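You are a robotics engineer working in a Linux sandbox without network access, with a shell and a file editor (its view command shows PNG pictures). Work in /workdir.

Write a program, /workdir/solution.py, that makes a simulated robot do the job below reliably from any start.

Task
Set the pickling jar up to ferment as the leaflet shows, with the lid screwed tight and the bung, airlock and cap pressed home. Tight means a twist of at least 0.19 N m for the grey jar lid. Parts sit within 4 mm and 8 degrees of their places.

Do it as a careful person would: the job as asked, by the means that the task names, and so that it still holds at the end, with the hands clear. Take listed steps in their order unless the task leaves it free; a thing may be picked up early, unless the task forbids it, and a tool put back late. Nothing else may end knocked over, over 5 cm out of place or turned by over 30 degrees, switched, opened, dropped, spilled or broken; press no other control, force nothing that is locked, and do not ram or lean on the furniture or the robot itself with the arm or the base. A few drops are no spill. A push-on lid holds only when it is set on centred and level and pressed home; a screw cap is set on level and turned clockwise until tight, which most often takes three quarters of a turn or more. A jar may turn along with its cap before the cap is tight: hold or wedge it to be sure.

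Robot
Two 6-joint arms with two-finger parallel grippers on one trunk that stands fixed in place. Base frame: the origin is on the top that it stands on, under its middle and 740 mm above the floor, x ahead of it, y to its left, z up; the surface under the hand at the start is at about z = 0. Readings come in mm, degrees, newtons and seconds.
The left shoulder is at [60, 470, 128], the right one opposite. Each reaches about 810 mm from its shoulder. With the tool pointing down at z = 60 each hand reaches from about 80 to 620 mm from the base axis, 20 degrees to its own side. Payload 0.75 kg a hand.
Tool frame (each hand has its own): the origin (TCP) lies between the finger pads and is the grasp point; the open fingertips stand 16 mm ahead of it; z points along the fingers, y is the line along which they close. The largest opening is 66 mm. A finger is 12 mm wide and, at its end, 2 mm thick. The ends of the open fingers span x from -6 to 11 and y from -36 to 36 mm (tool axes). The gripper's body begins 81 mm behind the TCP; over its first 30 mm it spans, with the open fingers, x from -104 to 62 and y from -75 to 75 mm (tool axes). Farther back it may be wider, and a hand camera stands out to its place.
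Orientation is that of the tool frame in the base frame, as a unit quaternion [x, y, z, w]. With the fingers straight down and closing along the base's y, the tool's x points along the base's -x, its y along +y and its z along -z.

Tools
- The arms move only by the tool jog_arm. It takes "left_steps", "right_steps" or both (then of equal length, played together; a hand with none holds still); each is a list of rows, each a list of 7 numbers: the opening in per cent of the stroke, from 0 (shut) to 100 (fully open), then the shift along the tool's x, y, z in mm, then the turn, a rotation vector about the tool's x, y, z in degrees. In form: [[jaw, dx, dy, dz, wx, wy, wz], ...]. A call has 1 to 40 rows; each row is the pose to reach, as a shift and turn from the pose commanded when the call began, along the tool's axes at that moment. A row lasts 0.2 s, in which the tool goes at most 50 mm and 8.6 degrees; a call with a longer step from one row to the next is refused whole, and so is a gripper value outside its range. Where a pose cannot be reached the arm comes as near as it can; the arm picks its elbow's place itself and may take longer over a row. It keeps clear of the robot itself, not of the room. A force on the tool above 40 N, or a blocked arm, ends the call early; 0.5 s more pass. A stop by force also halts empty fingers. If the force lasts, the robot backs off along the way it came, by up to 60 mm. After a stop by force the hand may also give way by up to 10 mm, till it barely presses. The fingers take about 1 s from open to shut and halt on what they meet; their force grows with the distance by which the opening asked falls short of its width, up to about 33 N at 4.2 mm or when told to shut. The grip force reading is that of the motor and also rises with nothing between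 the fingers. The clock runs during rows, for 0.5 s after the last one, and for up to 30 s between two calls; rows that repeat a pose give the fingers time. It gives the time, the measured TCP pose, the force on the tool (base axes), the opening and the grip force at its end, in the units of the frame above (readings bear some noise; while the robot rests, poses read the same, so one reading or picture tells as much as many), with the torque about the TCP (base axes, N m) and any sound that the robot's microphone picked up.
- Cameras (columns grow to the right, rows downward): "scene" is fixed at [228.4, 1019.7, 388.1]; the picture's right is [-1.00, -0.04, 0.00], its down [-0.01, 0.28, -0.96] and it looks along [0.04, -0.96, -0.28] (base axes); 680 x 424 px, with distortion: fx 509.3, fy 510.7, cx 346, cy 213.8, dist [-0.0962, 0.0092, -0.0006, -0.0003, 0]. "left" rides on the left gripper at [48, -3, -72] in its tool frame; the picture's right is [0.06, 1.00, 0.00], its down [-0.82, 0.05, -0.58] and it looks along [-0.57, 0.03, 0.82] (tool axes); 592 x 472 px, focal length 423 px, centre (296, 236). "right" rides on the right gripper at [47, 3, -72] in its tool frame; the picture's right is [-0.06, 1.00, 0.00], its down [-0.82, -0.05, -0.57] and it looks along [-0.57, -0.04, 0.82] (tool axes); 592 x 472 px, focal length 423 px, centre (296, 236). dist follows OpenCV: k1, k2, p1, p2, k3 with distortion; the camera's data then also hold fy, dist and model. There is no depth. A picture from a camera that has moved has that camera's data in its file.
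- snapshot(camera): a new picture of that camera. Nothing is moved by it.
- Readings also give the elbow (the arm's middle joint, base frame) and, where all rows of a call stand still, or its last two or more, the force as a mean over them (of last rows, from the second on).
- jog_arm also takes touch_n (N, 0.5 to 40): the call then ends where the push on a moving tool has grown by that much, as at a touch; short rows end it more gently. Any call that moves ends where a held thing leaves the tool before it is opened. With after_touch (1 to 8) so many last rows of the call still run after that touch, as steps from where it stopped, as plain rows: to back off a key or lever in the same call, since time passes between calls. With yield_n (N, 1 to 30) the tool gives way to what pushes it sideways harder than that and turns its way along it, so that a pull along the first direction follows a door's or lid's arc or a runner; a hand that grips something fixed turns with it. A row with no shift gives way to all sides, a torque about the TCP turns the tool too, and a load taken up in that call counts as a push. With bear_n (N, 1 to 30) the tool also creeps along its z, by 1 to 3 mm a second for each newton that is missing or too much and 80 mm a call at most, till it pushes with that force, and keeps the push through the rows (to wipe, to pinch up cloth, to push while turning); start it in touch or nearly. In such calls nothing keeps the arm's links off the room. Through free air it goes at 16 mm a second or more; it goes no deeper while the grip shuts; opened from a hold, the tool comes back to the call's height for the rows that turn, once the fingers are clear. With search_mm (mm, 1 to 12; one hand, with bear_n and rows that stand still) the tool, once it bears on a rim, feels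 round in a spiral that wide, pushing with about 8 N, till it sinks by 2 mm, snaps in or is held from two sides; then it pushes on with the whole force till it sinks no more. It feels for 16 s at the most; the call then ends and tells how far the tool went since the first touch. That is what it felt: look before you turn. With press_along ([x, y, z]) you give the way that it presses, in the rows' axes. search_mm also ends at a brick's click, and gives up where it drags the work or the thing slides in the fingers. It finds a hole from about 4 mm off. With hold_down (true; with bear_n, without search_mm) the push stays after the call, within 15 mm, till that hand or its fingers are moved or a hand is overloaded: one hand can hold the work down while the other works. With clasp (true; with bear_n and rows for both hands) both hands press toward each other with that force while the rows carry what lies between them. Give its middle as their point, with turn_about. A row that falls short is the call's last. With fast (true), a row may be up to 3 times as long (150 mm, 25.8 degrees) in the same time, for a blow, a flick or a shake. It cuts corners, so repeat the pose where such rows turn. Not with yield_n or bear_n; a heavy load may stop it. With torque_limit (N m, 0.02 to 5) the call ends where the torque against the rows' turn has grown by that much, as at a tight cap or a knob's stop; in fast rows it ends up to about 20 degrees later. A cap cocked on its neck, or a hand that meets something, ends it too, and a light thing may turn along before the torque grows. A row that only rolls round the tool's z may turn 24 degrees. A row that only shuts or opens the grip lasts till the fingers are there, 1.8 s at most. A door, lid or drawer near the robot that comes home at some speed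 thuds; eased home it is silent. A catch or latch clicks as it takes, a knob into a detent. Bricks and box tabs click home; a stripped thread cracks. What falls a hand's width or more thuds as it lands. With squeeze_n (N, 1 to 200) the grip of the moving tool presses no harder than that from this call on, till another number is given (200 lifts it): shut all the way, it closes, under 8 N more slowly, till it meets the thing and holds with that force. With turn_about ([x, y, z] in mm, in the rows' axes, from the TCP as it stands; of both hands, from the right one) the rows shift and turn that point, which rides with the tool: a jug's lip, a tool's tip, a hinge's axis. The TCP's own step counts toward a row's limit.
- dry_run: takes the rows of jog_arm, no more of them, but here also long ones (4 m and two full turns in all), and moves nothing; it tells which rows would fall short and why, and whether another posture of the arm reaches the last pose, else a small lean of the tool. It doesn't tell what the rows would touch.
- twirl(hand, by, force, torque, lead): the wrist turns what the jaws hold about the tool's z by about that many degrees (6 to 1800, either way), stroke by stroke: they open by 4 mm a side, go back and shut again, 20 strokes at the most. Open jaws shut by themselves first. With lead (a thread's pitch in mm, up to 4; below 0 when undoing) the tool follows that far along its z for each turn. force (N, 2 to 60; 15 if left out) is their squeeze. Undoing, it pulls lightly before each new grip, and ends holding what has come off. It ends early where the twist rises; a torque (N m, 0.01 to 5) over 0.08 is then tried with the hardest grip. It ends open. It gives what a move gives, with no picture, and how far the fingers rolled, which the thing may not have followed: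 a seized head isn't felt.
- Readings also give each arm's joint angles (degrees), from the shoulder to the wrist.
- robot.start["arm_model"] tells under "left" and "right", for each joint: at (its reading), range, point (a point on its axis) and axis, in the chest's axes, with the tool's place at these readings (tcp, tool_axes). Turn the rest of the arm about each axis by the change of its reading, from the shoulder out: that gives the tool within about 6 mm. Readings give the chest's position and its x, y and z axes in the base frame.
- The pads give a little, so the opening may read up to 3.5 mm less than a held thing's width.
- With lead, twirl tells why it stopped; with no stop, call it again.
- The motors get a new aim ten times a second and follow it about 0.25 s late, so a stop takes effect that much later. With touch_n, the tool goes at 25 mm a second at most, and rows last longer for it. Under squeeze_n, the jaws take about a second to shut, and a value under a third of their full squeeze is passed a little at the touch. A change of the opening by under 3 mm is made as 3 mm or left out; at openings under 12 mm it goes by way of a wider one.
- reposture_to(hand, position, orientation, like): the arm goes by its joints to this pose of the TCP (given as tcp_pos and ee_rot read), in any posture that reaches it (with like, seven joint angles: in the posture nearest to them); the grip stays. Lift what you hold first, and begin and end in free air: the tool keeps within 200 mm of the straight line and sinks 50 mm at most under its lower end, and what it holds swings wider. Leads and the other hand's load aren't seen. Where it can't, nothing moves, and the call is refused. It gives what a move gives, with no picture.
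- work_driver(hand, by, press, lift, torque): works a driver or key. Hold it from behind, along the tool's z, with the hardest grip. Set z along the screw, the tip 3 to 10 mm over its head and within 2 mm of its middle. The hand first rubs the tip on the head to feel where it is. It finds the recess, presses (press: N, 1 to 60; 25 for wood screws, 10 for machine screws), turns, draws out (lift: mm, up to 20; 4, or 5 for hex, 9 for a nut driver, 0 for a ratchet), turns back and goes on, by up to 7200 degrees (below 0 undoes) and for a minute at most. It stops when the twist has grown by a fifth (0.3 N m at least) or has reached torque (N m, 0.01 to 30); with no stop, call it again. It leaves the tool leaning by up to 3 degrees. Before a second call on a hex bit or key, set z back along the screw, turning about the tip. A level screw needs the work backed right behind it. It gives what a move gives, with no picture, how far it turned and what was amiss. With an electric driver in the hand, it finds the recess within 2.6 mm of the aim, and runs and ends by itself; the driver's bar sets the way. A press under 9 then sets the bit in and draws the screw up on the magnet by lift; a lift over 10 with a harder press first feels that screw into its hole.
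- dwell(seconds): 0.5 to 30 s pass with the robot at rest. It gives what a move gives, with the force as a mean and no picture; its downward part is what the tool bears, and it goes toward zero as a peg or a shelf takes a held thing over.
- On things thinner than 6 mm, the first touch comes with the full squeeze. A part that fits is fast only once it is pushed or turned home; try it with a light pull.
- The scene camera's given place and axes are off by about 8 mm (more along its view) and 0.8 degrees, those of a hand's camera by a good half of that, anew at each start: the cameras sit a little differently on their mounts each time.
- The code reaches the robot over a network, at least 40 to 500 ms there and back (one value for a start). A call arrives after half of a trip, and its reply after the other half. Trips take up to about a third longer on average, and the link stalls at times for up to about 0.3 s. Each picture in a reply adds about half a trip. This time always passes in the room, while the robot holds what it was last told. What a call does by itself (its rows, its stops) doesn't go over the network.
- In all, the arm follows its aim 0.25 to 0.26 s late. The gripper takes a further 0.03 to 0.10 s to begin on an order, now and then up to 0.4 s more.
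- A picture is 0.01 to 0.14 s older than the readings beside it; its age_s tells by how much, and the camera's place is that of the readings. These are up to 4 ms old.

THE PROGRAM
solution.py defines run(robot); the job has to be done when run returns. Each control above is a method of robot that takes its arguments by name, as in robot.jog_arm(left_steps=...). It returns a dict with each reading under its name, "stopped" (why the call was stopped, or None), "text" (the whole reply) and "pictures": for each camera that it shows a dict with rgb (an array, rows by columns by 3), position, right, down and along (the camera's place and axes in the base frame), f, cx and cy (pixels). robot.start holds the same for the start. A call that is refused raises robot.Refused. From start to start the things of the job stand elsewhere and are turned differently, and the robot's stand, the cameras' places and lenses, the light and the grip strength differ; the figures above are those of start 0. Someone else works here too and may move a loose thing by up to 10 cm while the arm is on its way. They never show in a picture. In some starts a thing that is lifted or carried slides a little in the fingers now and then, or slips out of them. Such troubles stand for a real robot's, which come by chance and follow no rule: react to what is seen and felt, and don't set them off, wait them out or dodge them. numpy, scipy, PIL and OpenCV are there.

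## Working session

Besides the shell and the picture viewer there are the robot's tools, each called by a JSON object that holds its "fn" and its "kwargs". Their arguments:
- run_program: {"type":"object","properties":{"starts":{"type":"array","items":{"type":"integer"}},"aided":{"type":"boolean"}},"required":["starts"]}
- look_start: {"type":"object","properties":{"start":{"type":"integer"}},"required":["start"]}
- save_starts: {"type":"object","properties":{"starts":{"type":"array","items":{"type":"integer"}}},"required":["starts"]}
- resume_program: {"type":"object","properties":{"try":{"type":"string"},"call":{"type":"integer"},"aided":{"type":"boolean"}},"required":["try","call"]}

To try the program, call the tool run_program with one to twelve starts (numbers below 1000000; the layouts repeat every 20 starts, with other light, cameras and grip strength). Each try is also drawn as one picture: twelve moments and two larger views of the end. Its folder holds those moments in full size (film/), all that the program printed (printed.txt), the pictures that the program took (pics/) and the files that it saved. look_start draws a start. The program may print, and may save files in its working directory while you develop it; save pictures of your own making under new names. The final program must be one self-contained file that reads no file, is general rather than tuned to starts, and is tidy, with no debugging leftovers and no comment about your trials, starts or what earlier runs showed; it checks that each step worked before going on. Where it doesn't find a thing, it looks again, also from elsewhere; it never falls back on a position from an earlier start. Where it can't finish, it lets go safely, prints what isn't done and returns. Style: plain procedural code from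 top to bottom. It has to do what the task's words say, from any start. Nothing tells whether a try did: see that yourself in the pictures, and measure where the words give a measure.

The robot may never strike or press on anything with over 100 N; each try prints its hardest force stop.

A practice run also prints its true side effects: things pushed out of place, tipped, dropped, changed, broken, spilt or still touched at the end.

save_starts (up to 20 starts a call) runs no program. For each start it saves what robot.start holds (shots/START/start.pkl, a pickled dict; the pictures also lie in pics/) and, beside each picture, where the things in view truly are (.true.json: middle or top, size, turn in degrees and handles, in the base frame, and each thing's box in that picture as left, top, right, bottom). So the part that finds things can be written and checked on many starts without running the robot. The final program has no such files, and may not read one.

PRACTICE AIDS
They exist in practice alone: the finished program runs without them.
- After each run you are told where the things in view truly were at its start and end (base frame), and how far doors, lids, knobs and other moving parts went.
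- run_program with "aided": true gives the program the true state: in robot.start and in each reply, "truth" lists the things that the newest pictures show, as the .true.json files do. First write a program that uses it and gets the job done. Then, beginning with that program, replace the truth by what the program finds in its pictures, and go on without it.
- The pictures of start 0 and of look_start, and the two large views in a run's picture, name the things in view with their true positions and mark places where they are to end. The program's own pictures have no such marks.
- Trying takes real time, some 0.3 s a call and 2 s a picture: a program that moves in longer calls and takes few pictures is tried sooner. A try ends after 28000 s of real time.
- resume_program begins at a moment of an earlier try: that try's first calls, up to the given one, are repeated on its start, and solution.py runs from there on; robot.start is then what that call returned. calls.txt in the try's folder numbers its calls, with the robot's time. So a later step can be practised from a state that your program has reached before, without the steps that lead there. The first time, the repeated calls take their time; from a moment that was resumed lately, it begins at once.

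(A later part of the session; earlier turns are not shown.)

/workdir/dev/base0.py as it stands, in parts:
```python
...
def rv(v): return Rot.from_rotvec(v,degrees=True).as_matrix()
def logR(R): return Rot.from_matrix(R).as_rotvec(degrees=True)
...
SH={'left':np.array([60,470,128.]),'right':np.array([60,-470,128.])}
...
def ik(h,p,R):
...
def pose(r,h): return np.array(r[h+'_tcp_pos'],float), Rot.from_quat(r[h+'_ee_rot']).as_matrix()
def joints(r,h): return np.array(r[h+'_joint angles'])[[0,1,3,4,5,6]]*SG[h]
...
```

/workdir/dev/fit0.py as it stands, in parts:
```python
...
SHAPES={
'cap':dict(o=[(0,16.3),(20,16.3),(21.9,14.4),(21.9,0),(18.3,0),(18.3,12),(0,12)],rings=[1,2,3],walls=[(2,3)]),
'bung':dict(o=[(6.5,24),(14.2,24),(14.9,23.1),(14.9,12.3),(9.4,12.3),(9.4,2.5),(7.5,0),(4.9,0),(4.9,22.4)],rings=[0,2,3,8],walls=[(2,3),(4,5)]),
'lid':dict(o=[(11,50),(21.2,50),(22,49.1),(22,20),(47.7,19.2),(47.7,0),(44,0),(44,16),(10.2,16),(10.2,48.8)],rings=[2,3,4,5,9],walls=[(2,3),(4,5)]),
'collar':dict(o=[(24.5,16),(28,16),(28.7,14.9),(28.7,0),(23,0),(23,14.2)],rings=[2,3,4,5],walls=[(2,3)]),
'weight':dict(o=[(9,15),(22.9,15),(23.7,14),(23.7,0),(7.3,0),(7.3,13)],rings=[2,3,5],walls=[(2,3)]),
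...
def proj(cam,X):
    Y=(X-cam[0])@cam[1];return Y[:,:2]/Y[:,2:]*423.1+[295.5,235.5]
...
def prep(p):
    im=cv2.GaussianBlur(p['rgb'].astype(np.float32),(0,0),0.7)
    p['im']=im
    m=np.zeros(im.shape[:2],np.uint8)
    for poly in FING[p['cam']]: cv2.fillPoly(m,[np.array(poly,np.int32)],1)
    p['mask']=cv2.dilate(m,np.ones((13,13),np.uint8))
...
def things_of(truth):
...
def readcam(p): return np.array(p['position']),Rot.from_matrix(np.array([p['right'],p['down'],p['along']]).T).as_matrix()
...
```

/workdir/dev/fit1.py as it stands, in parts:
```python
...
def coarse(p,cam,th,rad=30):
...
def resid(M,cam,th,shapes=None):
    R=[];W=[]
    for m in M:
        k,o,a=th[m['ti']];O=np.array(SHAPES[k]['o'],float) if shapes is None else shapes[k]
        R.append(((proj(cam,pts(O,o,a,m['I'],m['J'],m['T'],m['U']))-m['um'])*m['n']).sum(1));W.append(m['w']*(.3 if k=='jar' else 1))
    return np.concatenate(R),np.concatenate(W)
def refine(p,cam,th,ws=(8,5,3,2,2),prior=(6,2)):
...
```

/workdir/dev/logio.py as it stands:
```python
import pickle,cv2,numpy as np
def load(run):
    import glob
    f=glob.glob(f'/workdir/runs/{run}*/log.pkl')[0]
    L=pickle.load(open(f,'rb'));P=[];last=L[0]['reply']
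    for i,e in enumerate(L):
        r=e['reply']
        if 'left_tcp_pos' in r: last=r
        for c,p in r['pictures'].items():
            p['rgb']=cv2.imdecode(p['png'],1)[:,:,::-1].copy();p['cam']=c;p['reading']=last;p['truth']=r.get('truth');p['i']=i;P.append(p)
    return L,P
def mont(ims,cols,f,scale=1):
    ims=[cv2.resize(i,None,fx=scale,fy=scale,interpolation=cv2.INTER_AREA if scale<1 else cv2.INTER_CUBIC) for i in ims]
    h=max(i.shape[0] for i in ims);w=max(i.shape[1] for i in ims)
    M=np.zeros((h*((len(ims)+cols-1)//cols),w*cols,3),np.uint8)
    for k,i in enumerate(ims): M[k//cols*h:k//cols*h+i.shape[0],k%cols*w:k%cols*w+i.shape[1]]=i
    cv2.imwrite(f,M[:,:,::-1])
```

View /workdir/tmp/a.png

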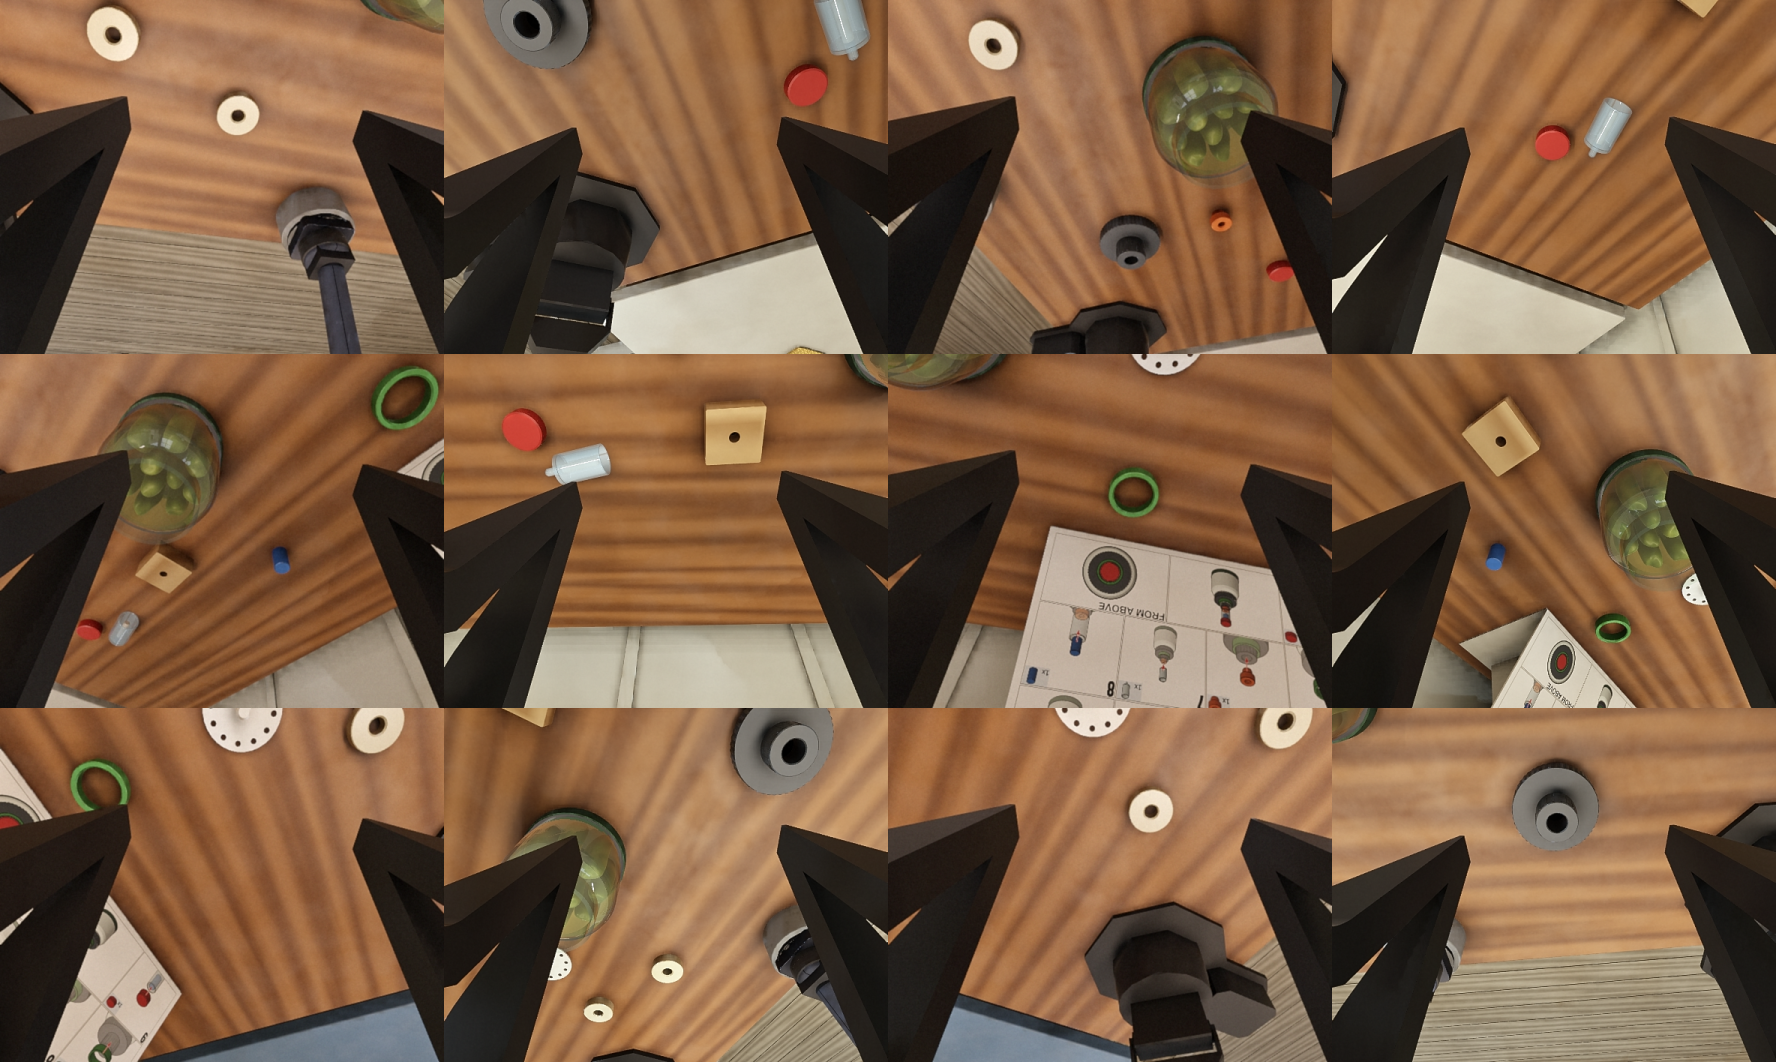

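View /workdir/tmp/b.png

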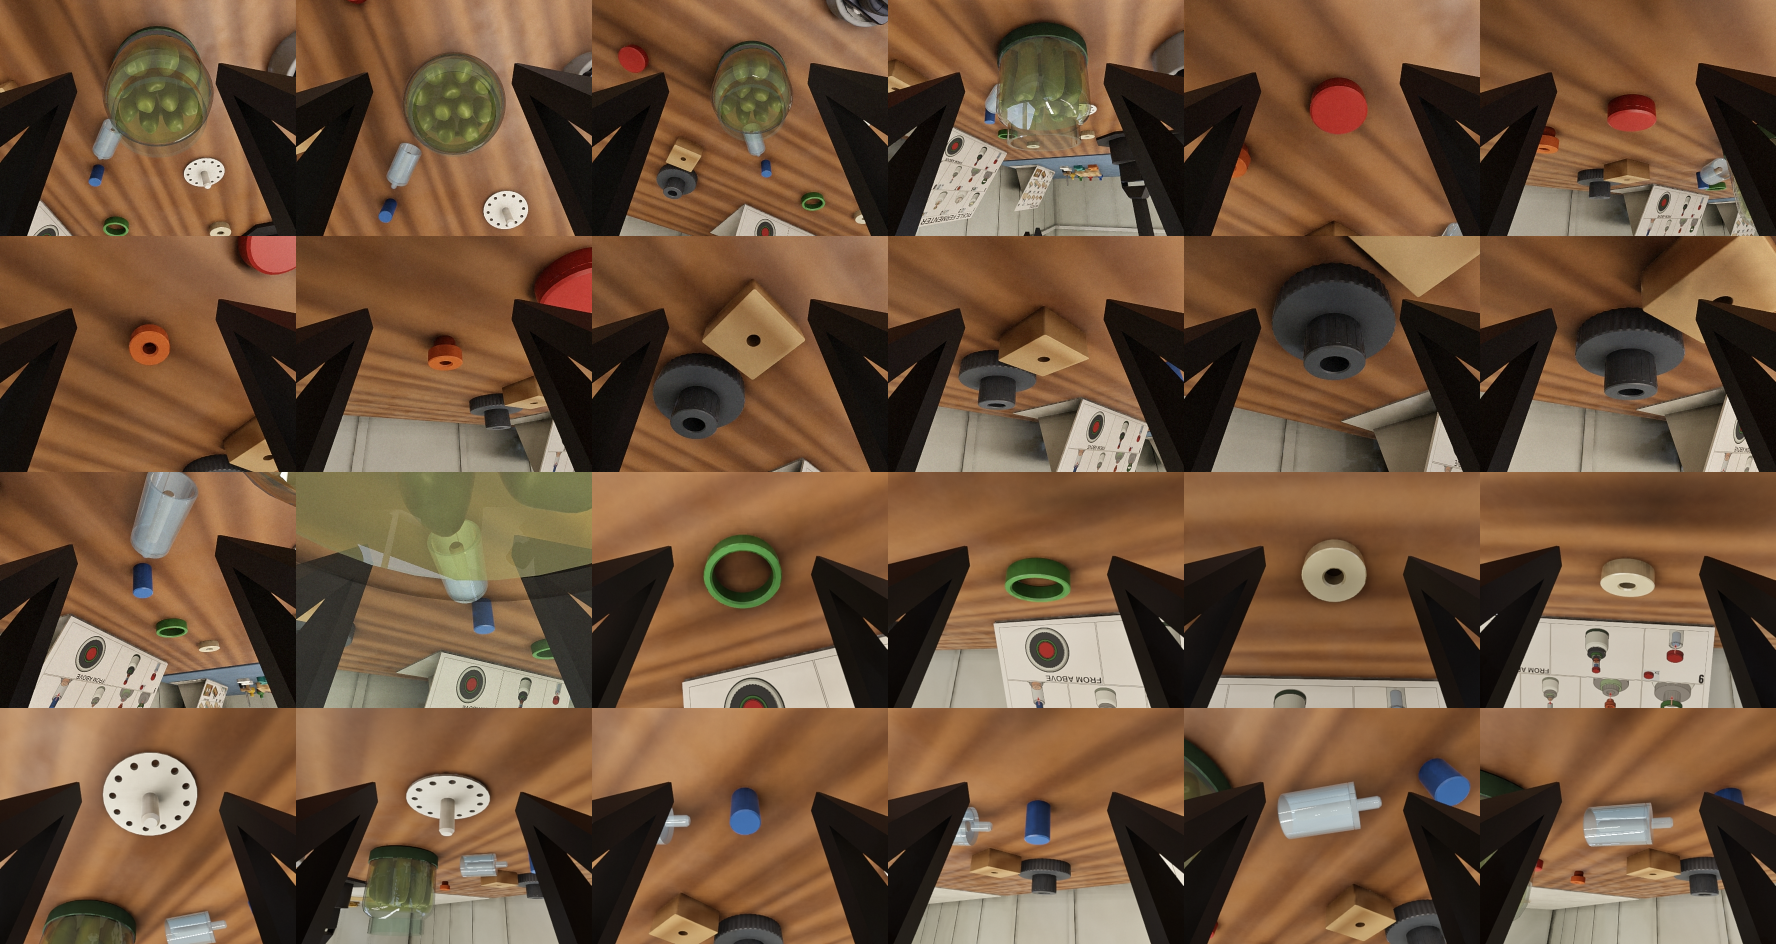

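```bash
cd /workdir; cat dev/an3.py; python3 dev/an3.py 2>&1 | tail -60
```

```text
import sys;sys.path.insert(0,'/workdir/dev')
from base0 import *
from scipy.optimize import least_squares
def grav(h,q):
    p,R,P,A=fk(h,q,True);cm=[(P[1]+P[2])/2,(P[2]+P[4])/2,P[4]+R@[-10,0,80]];ms=[.8,.7,.9];own=[1,2,5]
    return np.array([sum(A[j]@np.cross((c-P[j])/1000,[0,0,-9.81*m]) for c,m,o in zip(cm,ms,own) if o>=j) for j in range(6)])
def model(name,d,x):
    h=d['h'];pt,R=pose(d['reading'],h);q=d['q'];mt=d['mt']
    if name=='B': R=rv(x[9:12])@R;pt=pt+x[6:9]
    else:
        dq=x[6:12].copy()
        if 'g' in name: dq+=x[12:18]*d['g']
        p1,R1=fk(h,q+dq)
        if 'b' in name: Rb=rv(x[21:24]);p1=SH[h]+Rb@(p1-SH[h]);R1=Rb@R1
        if 't' in name: p1=p1+x[18:21]
        if 'r' in name: R1=rv(x[24:27])@R1
        pt,R=p1,R1
    return pt+R@(mt[0]+x[:3]),R@rv(x[3:6])@mt[1]
SIG=np.r_[[6]*3,[1]*3,[5]*6,[1]*6,[20]*3,[3]*3,[5]*3]
if __name__=='__main__':
 for run in ('005','006_start5','006_start14','006_start17'):
  D=pickle.load(open(f'tmp/cams{run}.pkl','rb'))
  for h in SH:
    E=[d for d in D if d['h']==h and d['med']<.3]
    for d in E:
        d['q']=ik(h,*pose(d['reading'],h));d['g']=grav(h,d['q'])
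        d['L']=np.linalg.cholesky(np.linalg.inv(np.linalg.inv(d['H']+1e-4*np.eye(6))+np.diag([.5,.5,.5,.1,.1,.1])**2)).T
    for name in('B','J','Jg','Jt','Jgt','Jr','Jgtr'):
        def res(x):
            r=[]
            for d in E:
                c=model(name,d,x);r.append(d['L']@np.r_[d['c'][0]-c[0],logR(d['c'][1]@c[1].T)])
            return np.concatenate(r+[x/SIG])
        s=least_squares(res,np.zeros(27),loss='soft_l1');x=s.x
        print(run,h,len(E),name,round(s.cost),*( (x[:6],x[6:12],x[12:18],x[18:21]) if name=='Jgt' else ()))
005 left 9 B 30
005 left 9 J 34
005 left 9 Jg 31
005 left 9 Jt 16
005 left 9 Jgt 15 [ 0.07 -2.36 -2.28  0.4   0.79 -0.03] [-0.4  -0.12  0.76  0.64 -2.   -2.03] [ 0.    0.01 -0.16 -0.04 -0.38  0.01] [-4.12  0.87 -1.41]
005 left 9 Jr 31
005 left 9 Jgtr 12
005 right 12 B 77
005 right 12 J 45
005 right 12 Jg 42
005 right 12 Jt 26
005 right 12 Jgt 25 [-3.33  0.56 -2.79 -0.07  0.03 -0.05] [ 0.21  0.25  0.08 -0.72  1.24 -0.71] [ 0.   -0.03  0.05 -0.42 -0.1   0.02] [ 5.81 -0.45 -0.07]
005 right 12 Jr 43
005 right 12 Jgtr 24
006_start5 left 6 B 71
006_start5 left 6 J 29
006_start5 left 6 Jg 28
006_start5 left 6 Jt 10
006_start5 left 6 Jgt 9 [ 2.06 -1.1  -1.21 -0.23  0.2   0.12] [ 0.83 -0.38  1.47 -2.95  3.03  2.8 ] [ 0.    0.04 -0.3   0.05  0.    0.2 ] [10.14  1.43  0.83]
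006_start5 left 6 Jr 16
006_start5 left 6 Jgtr 8
006_start5 right 10 B 62
006_start5 right 10 J 38
006_start5 right 10 Jg 34
006_start5 right 10 Jt 16
006_start5 right 10 Jgt 15 [-5.   -7.32  3.31  0.12  0.23  0.03] [-0.35  0.3  -0.65  2.74 -2.49 -2.12] [-0.    0.02 -0.15 -0.28  0.54 -0.04] [-9.28 -7.58 -3.65]
006_start5 right 10 Jr 29
006_start5 right 10 Jgtr 11
006_start14 left 10 B 54
006_start14 left 10 J 15
006_start14 left 10 Jg 14
006_start14 left 10 Jt 11
006_start14 left 10 Jgt 11 [-0.99  0.    3.58  0.05  0.19  0.02] [ 0.61 -0.48  0.93 -1.96 -1.4   0.57] [ 0.   -0.01 -0.22 -0.    0.18  0.11] [-2.94  0.51 -1.99]
006_start14 left 10 Jr 12
006_start14 left 10 Jgtr 9
006_start14 right 5 B 44
006_start14 right 5 J 37
006_start14 right 5 Jg 37
006_start14 right 5 Jt 29
006_start14 right 5 Jgt 26 [ 1.23 -0.58 -8.98 -0.95  0.2  -0.03] [-0.87 -5.46  2.43 -1.56 -0.03 -1.21] [-0.    0.29  0.69  0.56  0.06  0.18] [ 9.25 23.17 -7.64]
006_start14 right 5 Jr 32
006_start14 right 5 Jgtr 21
006_start17 left 11 B 62
006_start17 left 11 J 41
006_start17 left 11 Jg 37
006_start17 left 11 Jt 23
006_start17 left 11 Jgt 22 [-2.52  0.74  4.1   0.15  0.06 -0.05] [-0.51 -0.37  0.17  1.07  1.78 -0.79] [0.   0.03 0.03 0.07 0.25 0.09] [ 7.5  -0.63  1.29]
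006_start17 left 11 Jr 30
006_start17 left 11 Jgtr 21
006_start17 right 6 B 13
006_start17 right 6 J 16
006_start17 right 6 Jg 16
006_start17 right 6 Jt 12
006_start17 right 6 Jgt 11 [-3.06  2.89  0.59  0.37 -0.07 -0.12] [-0.4  -0.47  1.06  2.13  0.66 -1.55] [ 0.    0.02 -0.38  0.09 -0.21 -0.01] [ 4.45 -3.16 -0.83]
006_start17 right 6 Jr 9
006_start17 right 6 Jgtr 8
```

```bash
cd /workdir; cat > tmp/sl.py <<'E'
import sys;sys.path.insert(0,'dev')
from base0 import *
import glob
for run in ['006_start5','006_start14','008_start30']:
    L=pickle.load(open(f'runs/{run}/log.pkl','rb'))
    prev={h:joints(L[0]['reply'],h) for h in SH}
    n=0
    for e in L[1:]:
        if e['call']!='jog_arm': continue
        c=e.get('cmds') or ({e['hand']:e['cmd']} if 'cmd' in e else {})
        for h in SH:
            q=joints(e['reply'],h)
            if h in c and h+'_steps' in e['args'] and h=='left':
                a=ik(h,*c[h]);n+=1
                if n<16: print(run[-3:],q.round(0),np.sign(q-prev[h]).astype(int)*(abs(q-prev[h])>.5),'slack',a-q,e['reply'][h+'_contact_force'])
            prev[h]=q
E
python3 tmp/sl.py
```

```text
rt5 [ -50.    4.   76.   -0.  101. -100.] [ 1 -1  1  0  1 -1] slack [ 0.1  -1.15  0.39  0.2  -0.04 -0.3 ] [2.8, -4.1, 1.3]
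rt5 [-49.   4.  77.  -0. 101. -50.] [0 0 0 0 0 1] slack [ 0.   -0.85  0.09  0.1  -0.04  0.5 ] [5.4, -5.8, 5.6]
rt5 [-49.   4.  77.  -0. 101.  -0.] [0 0 0 0 0 1] slack [ 0.   -0.85 -0.01  0.1  -0.04  0.2 ] [3.3, -3.4, 2.2]
rt5 [-49.   4.  77.  -0. 101.  50.] [0 0 0 0 0 1] slack [ 0.   -0.75 -0.01 -0.   -0.14  0.2 ] [-0.4, 0.7, -2.9]
rt5 [-49.   4.  77.   0. 101. 100.] [0 0 0 0 0 1] slack [ 0.   -0.75  0.09 -0.1  -0.04  0.3 ] [3.9, -3.1, 1.7]
rt5 [-49.   3.  77.  -0. 100. 160.] [0 0 0 0 0 1] slack [-0.1  -0.65  0.09  0.1   0.06  0.  ] [0.4, -0.8, -1.0]
rt5 [-48.  -6.  91.  -0.  96.  58.] [ 1 -1  1  0 -1 -1] slack [ 0.03 -1.09  0.54  0.   -0.25 -0.36] [4.9, -4.7, 3.7]
rt5 [-47. -12.  99.  -0.  93.   0.] [ 1 -1  1  0 -1 -1] slack [ 0.2  -0.92  0.54 -0.   -0.22 -0.4 ] [3.9, -5.5, 3.6]
rt5 [-43. -12. 100.  -0.  93.   0.] [1 0 0 0 0 0] slack [ 0.3  -0.72  0.34  0.   -0.22 -0.4 ] [3.2, -3.7, 1.0]
rt5 [-46. -12. 100.  -0.  93.   0.] [-1  0  0  0  0  0] slack [-0.3  -0.82  0.44 -0.   -0.32 -0.1 ] [1.9, -2.6, 0.0]
rt5 [-50. -12. 100.   0.  93.  -0.] [-1  0  0  0  0  0] slack [-0.3  -0.52  0.44 -0.1  -0.32  0.  ] [4.7, -4.3, 4.3]
rt5 [-47. -13. 100.  -0.  93.   0.] [1 0 0 0 0 0] slack [ 0.2  -0.32  0.24 -0.   -0.12 -0.2 ] [2.4, -2.9, 2.0]
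rt5 [-46. -10. 100.  -0.  93.   0.] [0 1 0 0 0 0] slack [-0.1   1.08  0.14  0.2  -0.02 -0.2 ] [-0.1, -0.3, 2.7]
rt5 [-46. -12. 100.  -0.  93.   0.] [ 0 -1  0  0  0  0] slack [-0.1  -0.82  0.14  0.1  -0.12 -0.2 ] [3.1, -3.7, -0.5]
rt5 [-46. -17. 100.  -0.  93.  -0.] [ 0 -1  0  0  0  0] slack [ 0.   -0.42  0.14 -0.   -0.12  0.  ] [3.3, -4.7, 4.8]
t14 [ -50.    4.   76.   -0.  100. -100.] [ 1 -1  0  0  1 -1] slack [ 0.1  -1.05  0.19 -0.    0.06 -0.3 ] [3.4, -3.6, 0.8]
t14 [-50.   4.  77.   0. 100. -50.] [0 0 0 0 0 1] slack [ 0.1  -0.85 -0.01 -0.1   0.06  0.4 ] [1.6, -1.2, -2.0]
t14 [-50.   4.  77.   0. 101.  -0.] [0 0 0 0 0 1] slack [ 0.1  -0.85 -0.01 -0.2  -0.04  0.1 ] [3.5, -4.1, 2.5]
t14 [-50.   4.  77.   0. 101.  49.] [0 0 0 0 0 1] slack [ 0.1  -0.75 -0.01 -0.3  -0.04  0.6 ] [1.6, -1.2, 0.0]
t14 [-50.   4.  77.   0. 100. 100.] [0 0 0 0 0 1] slack [ 0.1  -0.75 -0.01 -0.2   0.06  0.3 ] [1.1, -1.9, -1.3]
t14 [-50.   3.  77.   0. 100. 160.] [0 0 0 0 0 1] slack [ 0.1  -0.65  0.09 -0.2   0.06  0.2 ] [0.1, -0.1, -2.9]
t14 [-48.  -7.  91.   0.  96.  57.] [ 1 -1  1  0 -1 -1] slack [ 0.23 -0.79  0.24 -0.2  -0.15 -0.16] [5.1, -4.9, 2.6]
t14 [-47. -12. 100.   0.  93.   0.] [ 1 -1  1  0 -1 -1] slack [ 0.2  -0.62  0.24 -0.2  -0.02 -0.2 ] [3.8, -3.6, 2.2]
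t14 [-43. -12. 100.   0.  93.   0.] [1 0 0 0 0 0] slack [ 0.5  -0.62  0.14 -0.2  -0.02 -0.1 ] [2.3, -3.0, 1.0]
t14 [-46. -12. 100.   0.  93.  -0.] [-1  0  0  0  0  0] slack [ 0.   -0.62 -0.06 -0.2  -0.02  0.1 ] [4.5, -4.2, 2.5]
t14 [-50. -12. 100.   0.  93.  -0.] [-1  0  0  0  0  0] slack [-0.2  -0.52 -0.16 -0.2   0.08  0.2 ] [2.6, -2.0, 0.6]
t14 [-47. -12. 100.   0.  93.  -0.] [1 0 0 0 0 0] slack [ 0.3  -0.52 -0.06 -0.2   0.08  0.1 ] [0.2, -1.8, -0.6]
t14 [-47. -10. 100.   0.  93.  -0.] [0 1 0 0 0 0] slack [ 0.2   1.08 -0.06 -0.3   0.08  0.1 ] [-1.8, 0.0, 1.7]
t14 [-46. -12. 100.  -0.  93.   0.] [ 0 -1  0  0  0  0] slack [ 0.   -0.72 -0.06 -0.    0.18 -0.1 ] [1.9, -3.0, -0.3]
t14 [-46. -16. 100.  -0.  93.   0.] [ 0 -1  0  0  0  0] slack [ 0.   -0.72 -0.16 -0.    0.18 -0.1 ] [3.0, -2.6, 0.6]
t30 [-49.  -4.  85.   1.  99. 108.] [-1  0 -1  0  1  1] slack [ 0.15  0.21 -0.51 -0.58  0.07  0.49] [-4.1, 5.3, -4.2]
t30 [-56.  -3.  84.   1.  99. 124.] [-1  0  0  0  0  1] slack [ 0.16  0.14 -0.32 -0.9  -0.02  0.46] [-2.7, 5.1, -3.1]
t30 [-57.   6.  72.   1. 102.  64.] [-1  1 -1  0  1 -1] slack [ 0.22  0.27 -0.59 -0.8   0.02 -0.28] [-4.4, 6.0, -4.9]
t30 [-51.  13.  63.   1. 104.  10.] [ 1  1 -1  0  1 -1] slack [ 0.44  0.15 -0.46 -0.8   0.01 -0.26] [-5.7, 6.5, -5.0]
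t30 [-44.  12.  67.   1. 103. -44.] [ 1 -1  1  0 -1 -1] slack [ 0.51 -1.73  0.49 -0.7  -0.46 -0.19] [6.7, -6.6, 4.7]
t30 [-42.   2.  79.   0. 100. -97.] [ 1 -1  1  0 -1 -1] slack [ 0.54 -1.39  0.06 -0.5   0.23  0.14] [5.7, -5.1, 3.7]
t30 [ -47.   -5.   87.    1.   99. -157.] [-1 -1  1  0 -1 -1] slack [ 0.53 -1.32  0.39 -0.8   0.03  0.33] [3.7, -3.2, 1.6]
t30 [-48. -13. 105.   1.  89.  -9.] [-1 -1  1  0 -1  1] slack [ 0.44 -0.97  0.06 -0.8   0.01  0.74] [3.9, -4.1, 3.2]
t30 [-56.  15.  66.   1.  99. -56.] [-1  1 -1  0  1 -1] slack [ 0.19  0.29 -1.02 -0.9   0.23 -0.01] [-4.7, 7.1, -4.4]
t30 [-57.  15.  66.   1.  99.  33.] [ 0  0 -1  0  0  1] slack [ 0.39 -0.01 -0.32 -0.9  -0.07  0.59] [-1.9, 3.5, -1.2]
```

```bash
cd /workdir; cat > tmp/v1.py <<'E'
import sys;sys.path.insert(0,'dev')
from logio import *
L,P=load('007_start26');P=P[3:]
g=lambda p:(255*(p['rgb']/255.)**.5).astype(np.uint8)
for i in range(12,24): print(i,P[i]['cam'],P[i]['reading'][P[i]['cam']+'_opening'])
mont([g(P[i]) for i in (21,13,17,19,22,23)],3,'tmp/a.png',1)
E
python3 tmp/v1.py
```

```text
12 left 50.1
13 right 50.1
14 left 33.0
15 right 33.0
16 left 17.0
17 right 17.0
18 left 0.0
19 right 0.0
20 left 66.0
21 right 66.0
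22 right 66.0
23 right 66.0
```

View /workdir/tmp/a.png

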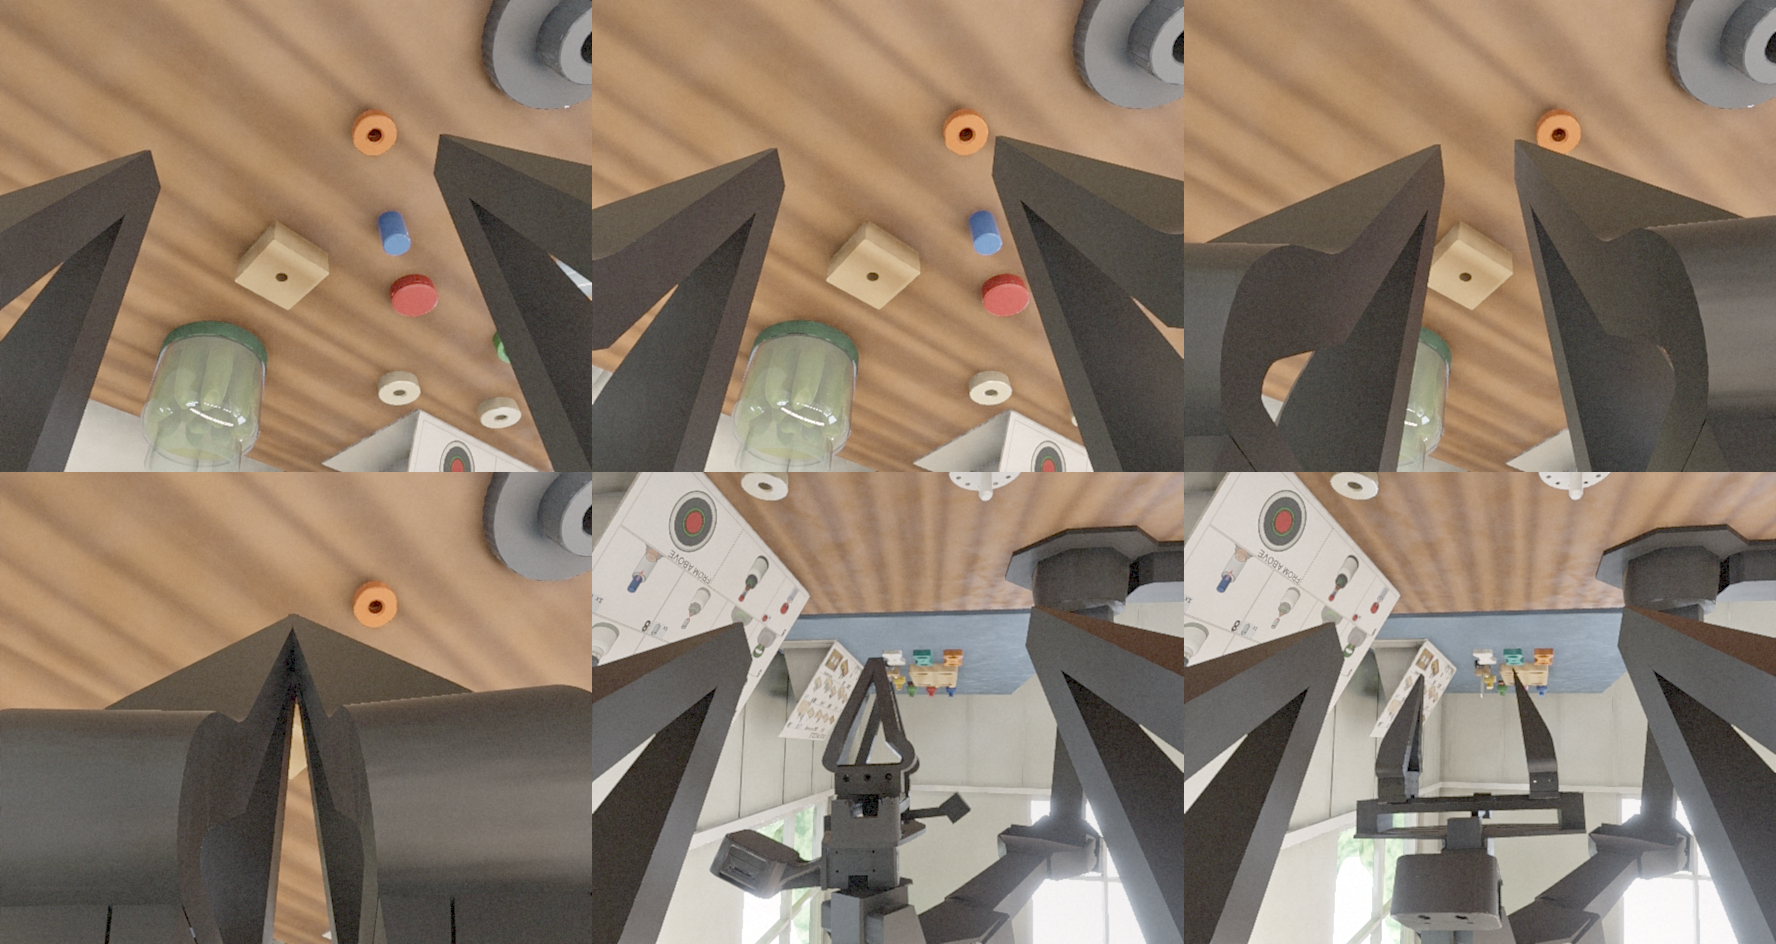

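```bash
cd /workdir; cat > dev/fing.py <<'E'
import sys,glob;sys.path.insert(0,'/workdir/dev')
from base0 import *
from logio import *
from scipy.optimize import least_squares
runs=sorted(glob.glob('runs/007_start*/log.pkl')+glob.glob('runs/008_start*/log.pkl'))
obs=[];mts={h:[] for h in SH}
def corners(im):
    g=im.astype(np.float32).max(2);g=cv2.GaussianBlur(g,(0,0),.8)
    m=(g<70).astype(np.uint8);m=cv2.morphologyEx(m,cv2.MORPH_OPEN,np.ones((3,3)))
    n,lab=cv2.connectedComponents(m);out={}
    for s,(yy,xx) in((-1,(450,8)),(1,(450,588))):
        if lab[yy,xx]==0: continue
        c=max(cv2.findContours((lab==lab[yy,xx]).astype(np.uint8),cv2.RETR_EXTERNAL,cv2.CHAIN_APPROX_NONE)[0],key=len)[:,0].astype(float)
        out[s]=c[(c[:,0]>3)&(c[:,0]<588)&(c[:,1]<468)]
    return out
for f in runs:
    run=f.split('/')[1]
    if run=='007_start28': continue
    L,P=load(run);P=P[3:]
    for p in P:
        pt,R=pose(p['reading'],p['cam']);Rc=np.array([p['right'],p['down'],p['along']]).T
        mts[p['cam']].append(np.r_[R.T@(np.array(p['position'])-pt),logR(R.T@Rc)])
    for h in SH:
        im=np.sort([p['rgb'] for p in P[:12] if p['cam']==h],0)[-2]
        obs.append((run,h,66.,corners(im)))
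        for p in P[12:20]:
            o=p['reading'][h+'_opening']
            if p['cam']==h and o>25: obs.append((run,h,o,corners(p['rgb'])))
for h in SH: print(h,np.mean(mts[h],0).round(2),np.std(mts[h],0).round(2),rv(np.mean(mts[h],0)[3:]).T.round(4))
pickle.dump((obs,{h:np.mean(mts[h],0) for h in SH}),open('tmp/fing.pkl','wb'))
E
python3 dev/fing.py
cat > dev/fing2.py <<'E'
import sys,glob;sys.path.insert(0,'/workdir/dev')
from base0 import *
from scipy.optimize import least_squares
obs,MT=pickle.load(open('tmp/fing.pkl','rb'))
keys={};D=[]
for run,h,o,C in obs:
    for s,c in C.items():
        if len(c)<200 or len(c)>1100: continue
        c=c[c[:,1]>60];A=c[np.argmin(c[:,1]+s*c[:,0]*1.0)]
        top=c[(s*(c[:,0]-A[0])>8)&(s*(c[:,0]-A[0])<130)&(c[:,1]<A[1]+70)];tip=c[(c[:,1]>A[1]+5)&(c[:,1]<A[1]+28)&(abs(c[:,0]-A[0])<16)]
        inn=c[(c[:,1]>A[1]+55)&(s*(c[:,0]-A[0])<(c[:,1]-A[1])*.5)]
        if min(len(top),len(tip),len(inn))<10: continue
        D.append((keys.setdefault((run,h),len(keys)),h,o,s,[top[::12],tip[::4],inn[::25]]))
print(len(D),len(keys))
V0=np.array([[25,22,-40],[6,1,16],[-5,0,16],[-22,3,-50.]])
def res(x):
    V=x[:12].reshape(4,3);r=[];E=x[12:].reshape(-1,6)
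    for k,h,o,s,pts in D:
        X=V*[1,s,1]+[0,s*o/2,0];Y=(X-MT[h][:3]-E[k,:3])@(rv(MT[h][3:])@rv(E[k,3:]));u=Y[:,:2]/Y[:,2:]*423.1+[295.5,235.5]
        for i in range(3):
            t=u[i+1]-u[i];n=np.array([-t[1],t[0]])/np.linalg.norm(t);r.append((pts[i]-u[i])@n/1.)
    return np.concatenate(r+[(E/[3,3,3,.3,.3,.3]).ravel(),(V-V0).ravel()/[8,8,.1,3,3,2,3,1,2,8,8,.1,][:]])
s=least_squares(res,np.r_[V0.ravel(),np.zeros(6*len(keys))],loss='soft_l1',max_nfev=15)
print(s.x[:12].reshape(4,3),np.median(abs(s.fun)));E=s.x[12:].reshape(-1,6);print(E.mean(0),E.std(0))
for k,i in keys.items():
    if k[0][-2:] in('25','34','37','20'): print(k,E[i])
E
time python3 dev/fing2.py
```

```text
left [ 47.43  -2.83 -71.91 -28.08 -26.45  83.64] [0.78 0.8  0.18 0.07 0.08 0.08] [[ 0.06  1.   -0.  ]
 [-0.82  0.05 -0.58]
 [-0.57  0.03  0.82]]
right [ 47.44   2.92 -72.04 -26.87 -28.52  90.21] [0.55 0.54 0.24 0.07 0.08 0.07] [[-0.06  1.   -0.  ]
 [-0.82 -0.05 -0.57]
 [-0.57 -0.03  0.82]]
99 39
[[ 20.62  21.97 -40.83]
 [  7.04   0.98  17.68]
 [ -2.69   0.53  16.4 ]
 [-21.99   5.07 -49.97]] 0.7888074646829817
[ 0.03 -0.09 -0.02 -0.1  -0.15 -0.08] [2.27 0.94 1.8  0.72 0.95 0.34]
('007_start20', 'left') [-1.8  -0.43  1.44 -0.53 -1.1  -0.17]
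('007_start20', 'right') [-1.06  0.53  0.68 -0.48  0.29  0.17]
('007_start25', 'left') [-3.18  0.76  1.98 -0.53  0.62 -0.38]
('007_start25', 'right') [ 1.47 -1.06 -1.2  -0.22 -1.17  0.01]
('008_start34', 'left') [-0.08 -1.85 -1.04 -0.68 -1.02 -0.26]
('008_start34', 'right') [ 0.16 -1.62  0.06  0.16 -2.28  0.21]
('008_start37', 'left') [ 2.61 -0.79 -1.84  0.19 -0.59 -0.05]
('008_start37', 'right') [ 3.24  0.42 -1.72  0.73  0.23  0.28]
real	0m16.396s
user	0m19.369s
sys	0m0.094s
```

```bash
cd /workdir; cat > dev/fing2.py <<'E'
import sys,glob;sys.path.insert(0,'/workdir/dev')
from base0 import *
from scipy.optimize import least_squares
obs,MT=pickle.load(open('tmp/fing.pkl','rb'))
keys={};D=[]
for run,h,o,C in obs:
    for s,c in C.items():
        if len(c)<200 or len(c)>1100: continue
        c=c[c[:,1]>60];A=c[np.argmin(c[:,1]+s*c[:,0]*1.0)]
        top=c[(s*(c[:,0]-A[0])>8)&(s*(c[:,0]-A[0])<130)&(c[:,1]<A[1]+70)];tip=c[(c[:,1]>A[1]+5)&(c[:,1]<A[1]+28)&(abs(c[:,0]-A[0])<16)]
        inn=c[(c[:,1]>A[1]+55)&(s*(c[:,0]-A[0])<(c[:,1]-A[1])*.5)]
        if min(len(top),len(tip),len(inn))<10: continue
        ls=[cv2.fitLine(z.astype(np.float32),cv2.DIST_HUBER,0,.01,.01).ravel() for z in(top,tip,inn)]
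        e=[np.abs((z-l[2:])@[-l[1],l[0]]).mean() for z,l in zip((top,tip,inn),ls)]
        if max(e)>.6: continue
        ends=[np.array([l[2:]+l[:2]*t for t in np.percentile((z-l[2:])@l[:2],[10,90])]) for z,l in zip((top,tip,inn),ls)]
        D.append((keys.setdefault((run,h),len(keys)),h,o,s,ends))
print(len(D),len(keys))
V0=np.array([[25,22,-40],[6,1,16],[-5,0,16],[-22,3,-50.]]*2)
def res(x):
    V=x[:24].reshape(2,4,3);r=[];E=x[24:].reshape(-1,6);RR=Rot.from_rotvec(E[:,3:],degrees=True).as_matrix();M={h:rv(MT[h][3:]) for h in MT}
    for k,h,o,s,pts in D:
        X=V[int(s>0)]*[1,s,1]+[0,s*o/2,0];Y=(X-MT[h][:3]-E[k,:3])@(M[h]@RR[k]);u=Y[:,:2]/Y[:,2:]*423.1+[295.5,235.5]
        for i in range(3):
            t=u[i+1]-u[i];n=np.array([-t[1],t[0]])/np.hypot(*t);r.append((pts[i]-u[i])@n/.5)
    return np.concatenate(r+[(E/[3,3,3,.3,.3,.3]).ravel(),(V.reshape(8,3)-V0).ravel()/([8,8,.1,3,3,2,3,1,2,8,8,.1]*2)])
s=least_squares(res,np.r_[V0.ravel(),np.zeros(6*len(keys))],max_nfev=15)
print(s.x[:24].reshape(8,3),np.median(abs(s.fun[:6*len(D)])));E=s.x[24:].reshape(-1,6);print(E.mean(0),E.std(0))
r=s.fun[:6*len(D)].reshape(-1,6)*.5;print(r.std(0))
for k,i in keys.items():
    if k[0][-2:] in('25','34','37','20'): print(k,E[i])
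E
time python3 dev/fing2.py
```

```text
78 38
[[ 20.79  19.09 -40.  ]
 [  7.33   0.67  17.21]
 [ -1.8   -0.13  15.02]
 [-25.33   6.43 -50.  ]
 [ 17.65  29.16 -40.  ]
 [  8.     0.22  15.5 ]
 [ -1.77  -0.04  15.  ]
 [-25.24   6.26 -50.  ]] 0.34383193334424755
[-0.19 -0.05  0.06 -0.01 -0.01  0.03] [3.98 3.31 5.37 0.6  0.3  0.33]
[0.86 0.86 0.33 0.28 0.36 0.3 ]
('007_start20', 'left') [ 10.61   4.22 -11.65  -3.32  -0.57  -1.3 ]
('007_start20', 'right') [-1.9   1.23  0.68 -0.02 -0.13  0.21]
('007_start25', 'left') [-4.42  1.14  2.36  0.2   0.46 -0.19]
('007_start25', 'right') [ 1.26 -2.99 -1.52 -0.07 -0.09  0.02]
('008_start34', 'left') [-1.6  -4.35 -1.63  0.25  0.48 -0.22]
('008_start34', 'right') [-0.44 -4.61  0.68  0.42 -0.25  0.19]
('008_start37', 'left') [ 2.3  -1.32 -1.55  0.09  0.08  0.17]
('008_start37', 'right') [ 4.86  1.3  -3.54 -0.05  0.    0.41]
real	0m10.757s
user	0m12.276s
sys	0m0.072s
```

```bash
cd /workdir; cat > dev/col.py <<'E'
import sys,glob,json;sys.path.insert(0,'/workdir/dev')
from fit1 import *
def sil(k,o,a,cam):
    m=np.zeros((472,592),np.uint8);O=SHAPES[k]['o'];ph=np.linspace(0,2*np.pi,25)
    e1=np.cross(a,[.3,.5,.1]);e1/=np.linalg.norm(e1);u=np.outer(np.cos(ph),e1)+np.outer(np.sin(ph),np.cross(a,e1))
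    R=[np.round(proj(cam,o+u*r+a*z)).astype(np.int32) for r,z in O]
    for A,B in zip(R,R[1:]+R[:1]):
        for i in range(24): cv2.fillConvexPoly(m,np.array([A[i],A[i+1],B[i+1],B[i]]),1)
    return m
out=[];cams={}
for f in sorted(glob.glob('runs/007_start*/log.pkl')+glob.glob('runs/008_start*/log.pkl')):
    run=f.split('/')[1]
    if run=='007_start28': continue
    L,P=load(run)
    for pi,p in enumerate(P[3:15]):
        if not p['truth']: continue
        prep(p);th=things_of(p['truth']);c=coarse(p,readcam(p),th,46);c,M=refine(p,c,th,ws=(6,3,2))
        if not M: continue
        r,W=resid(M,c,th)
        if (W>.2).sum()<20 or np.median(abs(r[W>.2]))>.45: continue
        cams[run,pi]=c
        lg=np.log(p['im']+4);F=np.dstack([lg[...,0]-lg[...,1],lg[...,1]-lg[...,2],lg.mean(2)])
        wood=(F[...,0]>.25)&(F[...,1]>.2)&(p['mask']==0)&(F[...,2]>3.6);w=np.median(F[wood],0)
        for k,o,a in th:
            if ((o-c[0])@c[1])[2]<60: continue
            m=cv2.erode(sil(k,o,a,c),np.ones((3,3)))>0;m&=p['mask']==0
            if m.sum()>100: out.append((run,pi,k,w,F[m][::max(1,m.sum()//150)]))
        out.append((run,pi,'wood',w,F[wood][::400]))
pickle.dump((out,cams),open('tmp/col.pkl','wb'))
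E
time python3 dev/col.py
cat > tmp/c2.py <<'E'
import pickle,numpy as np,cv2
np.set_printoptions(precision=2,suppress=True,linewidth=200)
out,cams=pickle.load(open('tmp/col.pkl','rb'));print(len(cams))
print('wood',np.percentile([o[3] for o in out if o[2]=='wood'],[1,10,50,90,99],0).T)
col=dict(cap=(0,0,255),bung=(0,140,255),collar=(0,200,0),float=(255,0,0),lid=(90,90,90),plate=(255,0,255),weight=(0,220,220),airlock=(255,255,0),jar=(0,110,110),wood=(40,70,120))
ims=[]
for rel in(0,1):
  for ax in((0,1),(1,2)):
    im=np.full((520,800,3),255,np.uint8)
    for k in list(col)[::-1]:
        X=np.concatenate([(o[4]-rel*(o[3]-[.5,.5,4.6]))[::3] for o in out if o[2]==k])
        u=((X[:,ax[0]]+1)*270).astype(int);v=(520-((X[:,ax[1]]+1)*190 if ax[1]==1 else (X[:,2]-2.8)*170)).astype(int);ok=(u>=0)&(u<800)&(v>=0)&(v<520);im[v[ok],u[ok]]=col[k]
        if ax==(0,1): print(rel,k,np.percentile([np.median(o[4]-rel*o[3],0) for o in out if o[2]==k],[2,50,98],0).T.round(2).tolist())
    ims.append(im)
cv2.imwrite('tmp/a.png',np.vstack([np.hstack(ims[:2]),np.hstack(ims[2:])]))
E
python3 tmp/c2.py
```

```text
153
wood [[0.28 0.31 0.38 0.45 0.5 ]
 [0.3  0.35 0.45 0.54 0.63]
 [4.15 4.28 4.55 4.78 5.14]]
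0 wood [[0.28, 0.38, 0.49], [0.31, 0.44, 0.62], [4.18, 4.55, 4.92]]
0 jar [[-0.05, 0.04, 0.36], [0.2, 0.37, 0.53], [3.63, 4.48, 5.33]]
0 airlock [[-0.11, -0.01, 0.42], [-0.03, 0.01, 0.61], [4.34, 4.95, 5.42]]
0 weight [[0.0, 0.07, 0.17], [0.05, 0.17, 0.32], [4.58, 5.23, 5.53]]
0 plate [[-0.01, 0.04, 0.19], [0.0, 0.07, 0.3], [4.59, 5.33, 5.55]]
0 lid [[-0.09, 0.03, 0.21], [-0.02, 0.04, 0.18], [3.6, 4.26, 4.76]]
0 float [[-0.52, -0.36, 0.06], [-0.51, -0.4, 0.04], [3.78, 4.39, 4.9]]
0 collar [[-0.48, -0.36, 0.38], [0.31, 0.66, 1.03], [3.29, 4.27, 5.22]]
0 bung [[0.2, 0.62, 0.83], [0.43, 0.72, 0.94], [4.02, 4.59, 5.0]]
0 cap [[0.74, 1.09, 1.34], [0.11, 0.22, 0.42], [3.77, 4.39, 4.83]]
1 wood [[-0.01, 0.0, 0.01], [-0.01, 0.0, 0.01], [-0.03, 0.0, 0.02]]
1 jar [[-0.45, -0.33, -0.02], [-0.29, -0.06, 0.1], [-0.78, -0.1, 0.61]]
1 airlock [[-0.48, -0.38, 0.03], [-0.53, -0.39, 0.07], [-0.16, 0.47, 0.84]]
1 weight [[-0.37, -0.3, -0.21], [-0.35, -0.24, -0.08], [0.14, 0.66, 0.87]]
1 plate [[-0.39, -0.33, -0.18], [-0.44, -0.34, -0.09], [-0.13, 0.73, 0.93]]
1 lid [[-0.45, -0.34, -0.19], [-0.51, -0.37, -0.27], [-1.21, -0.22, 0.13]]
1 float [[-0.89, -0.73, -0.29], [-1.02, -0.83, -0.36], [-0.72, -0.05, 0.37]]
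1 collar [[-0.89, -0.73, -0.02], [-0.05, 0.23, 0.56], [-1.21, -0.26, 0.24]]
1 bung [[-0.12, 0.25, 0.39], [0.03, 0.3, 0.41], [-0.71, 0.06, 0.25]]
1 cap [[0.42, 0.71, 0.86], [-0.38, -0.26, 0.0], [-0.52, -0.12, 0.11]]
real	0m47.176s
user	0m43.426s
sys	0m1.988s
```

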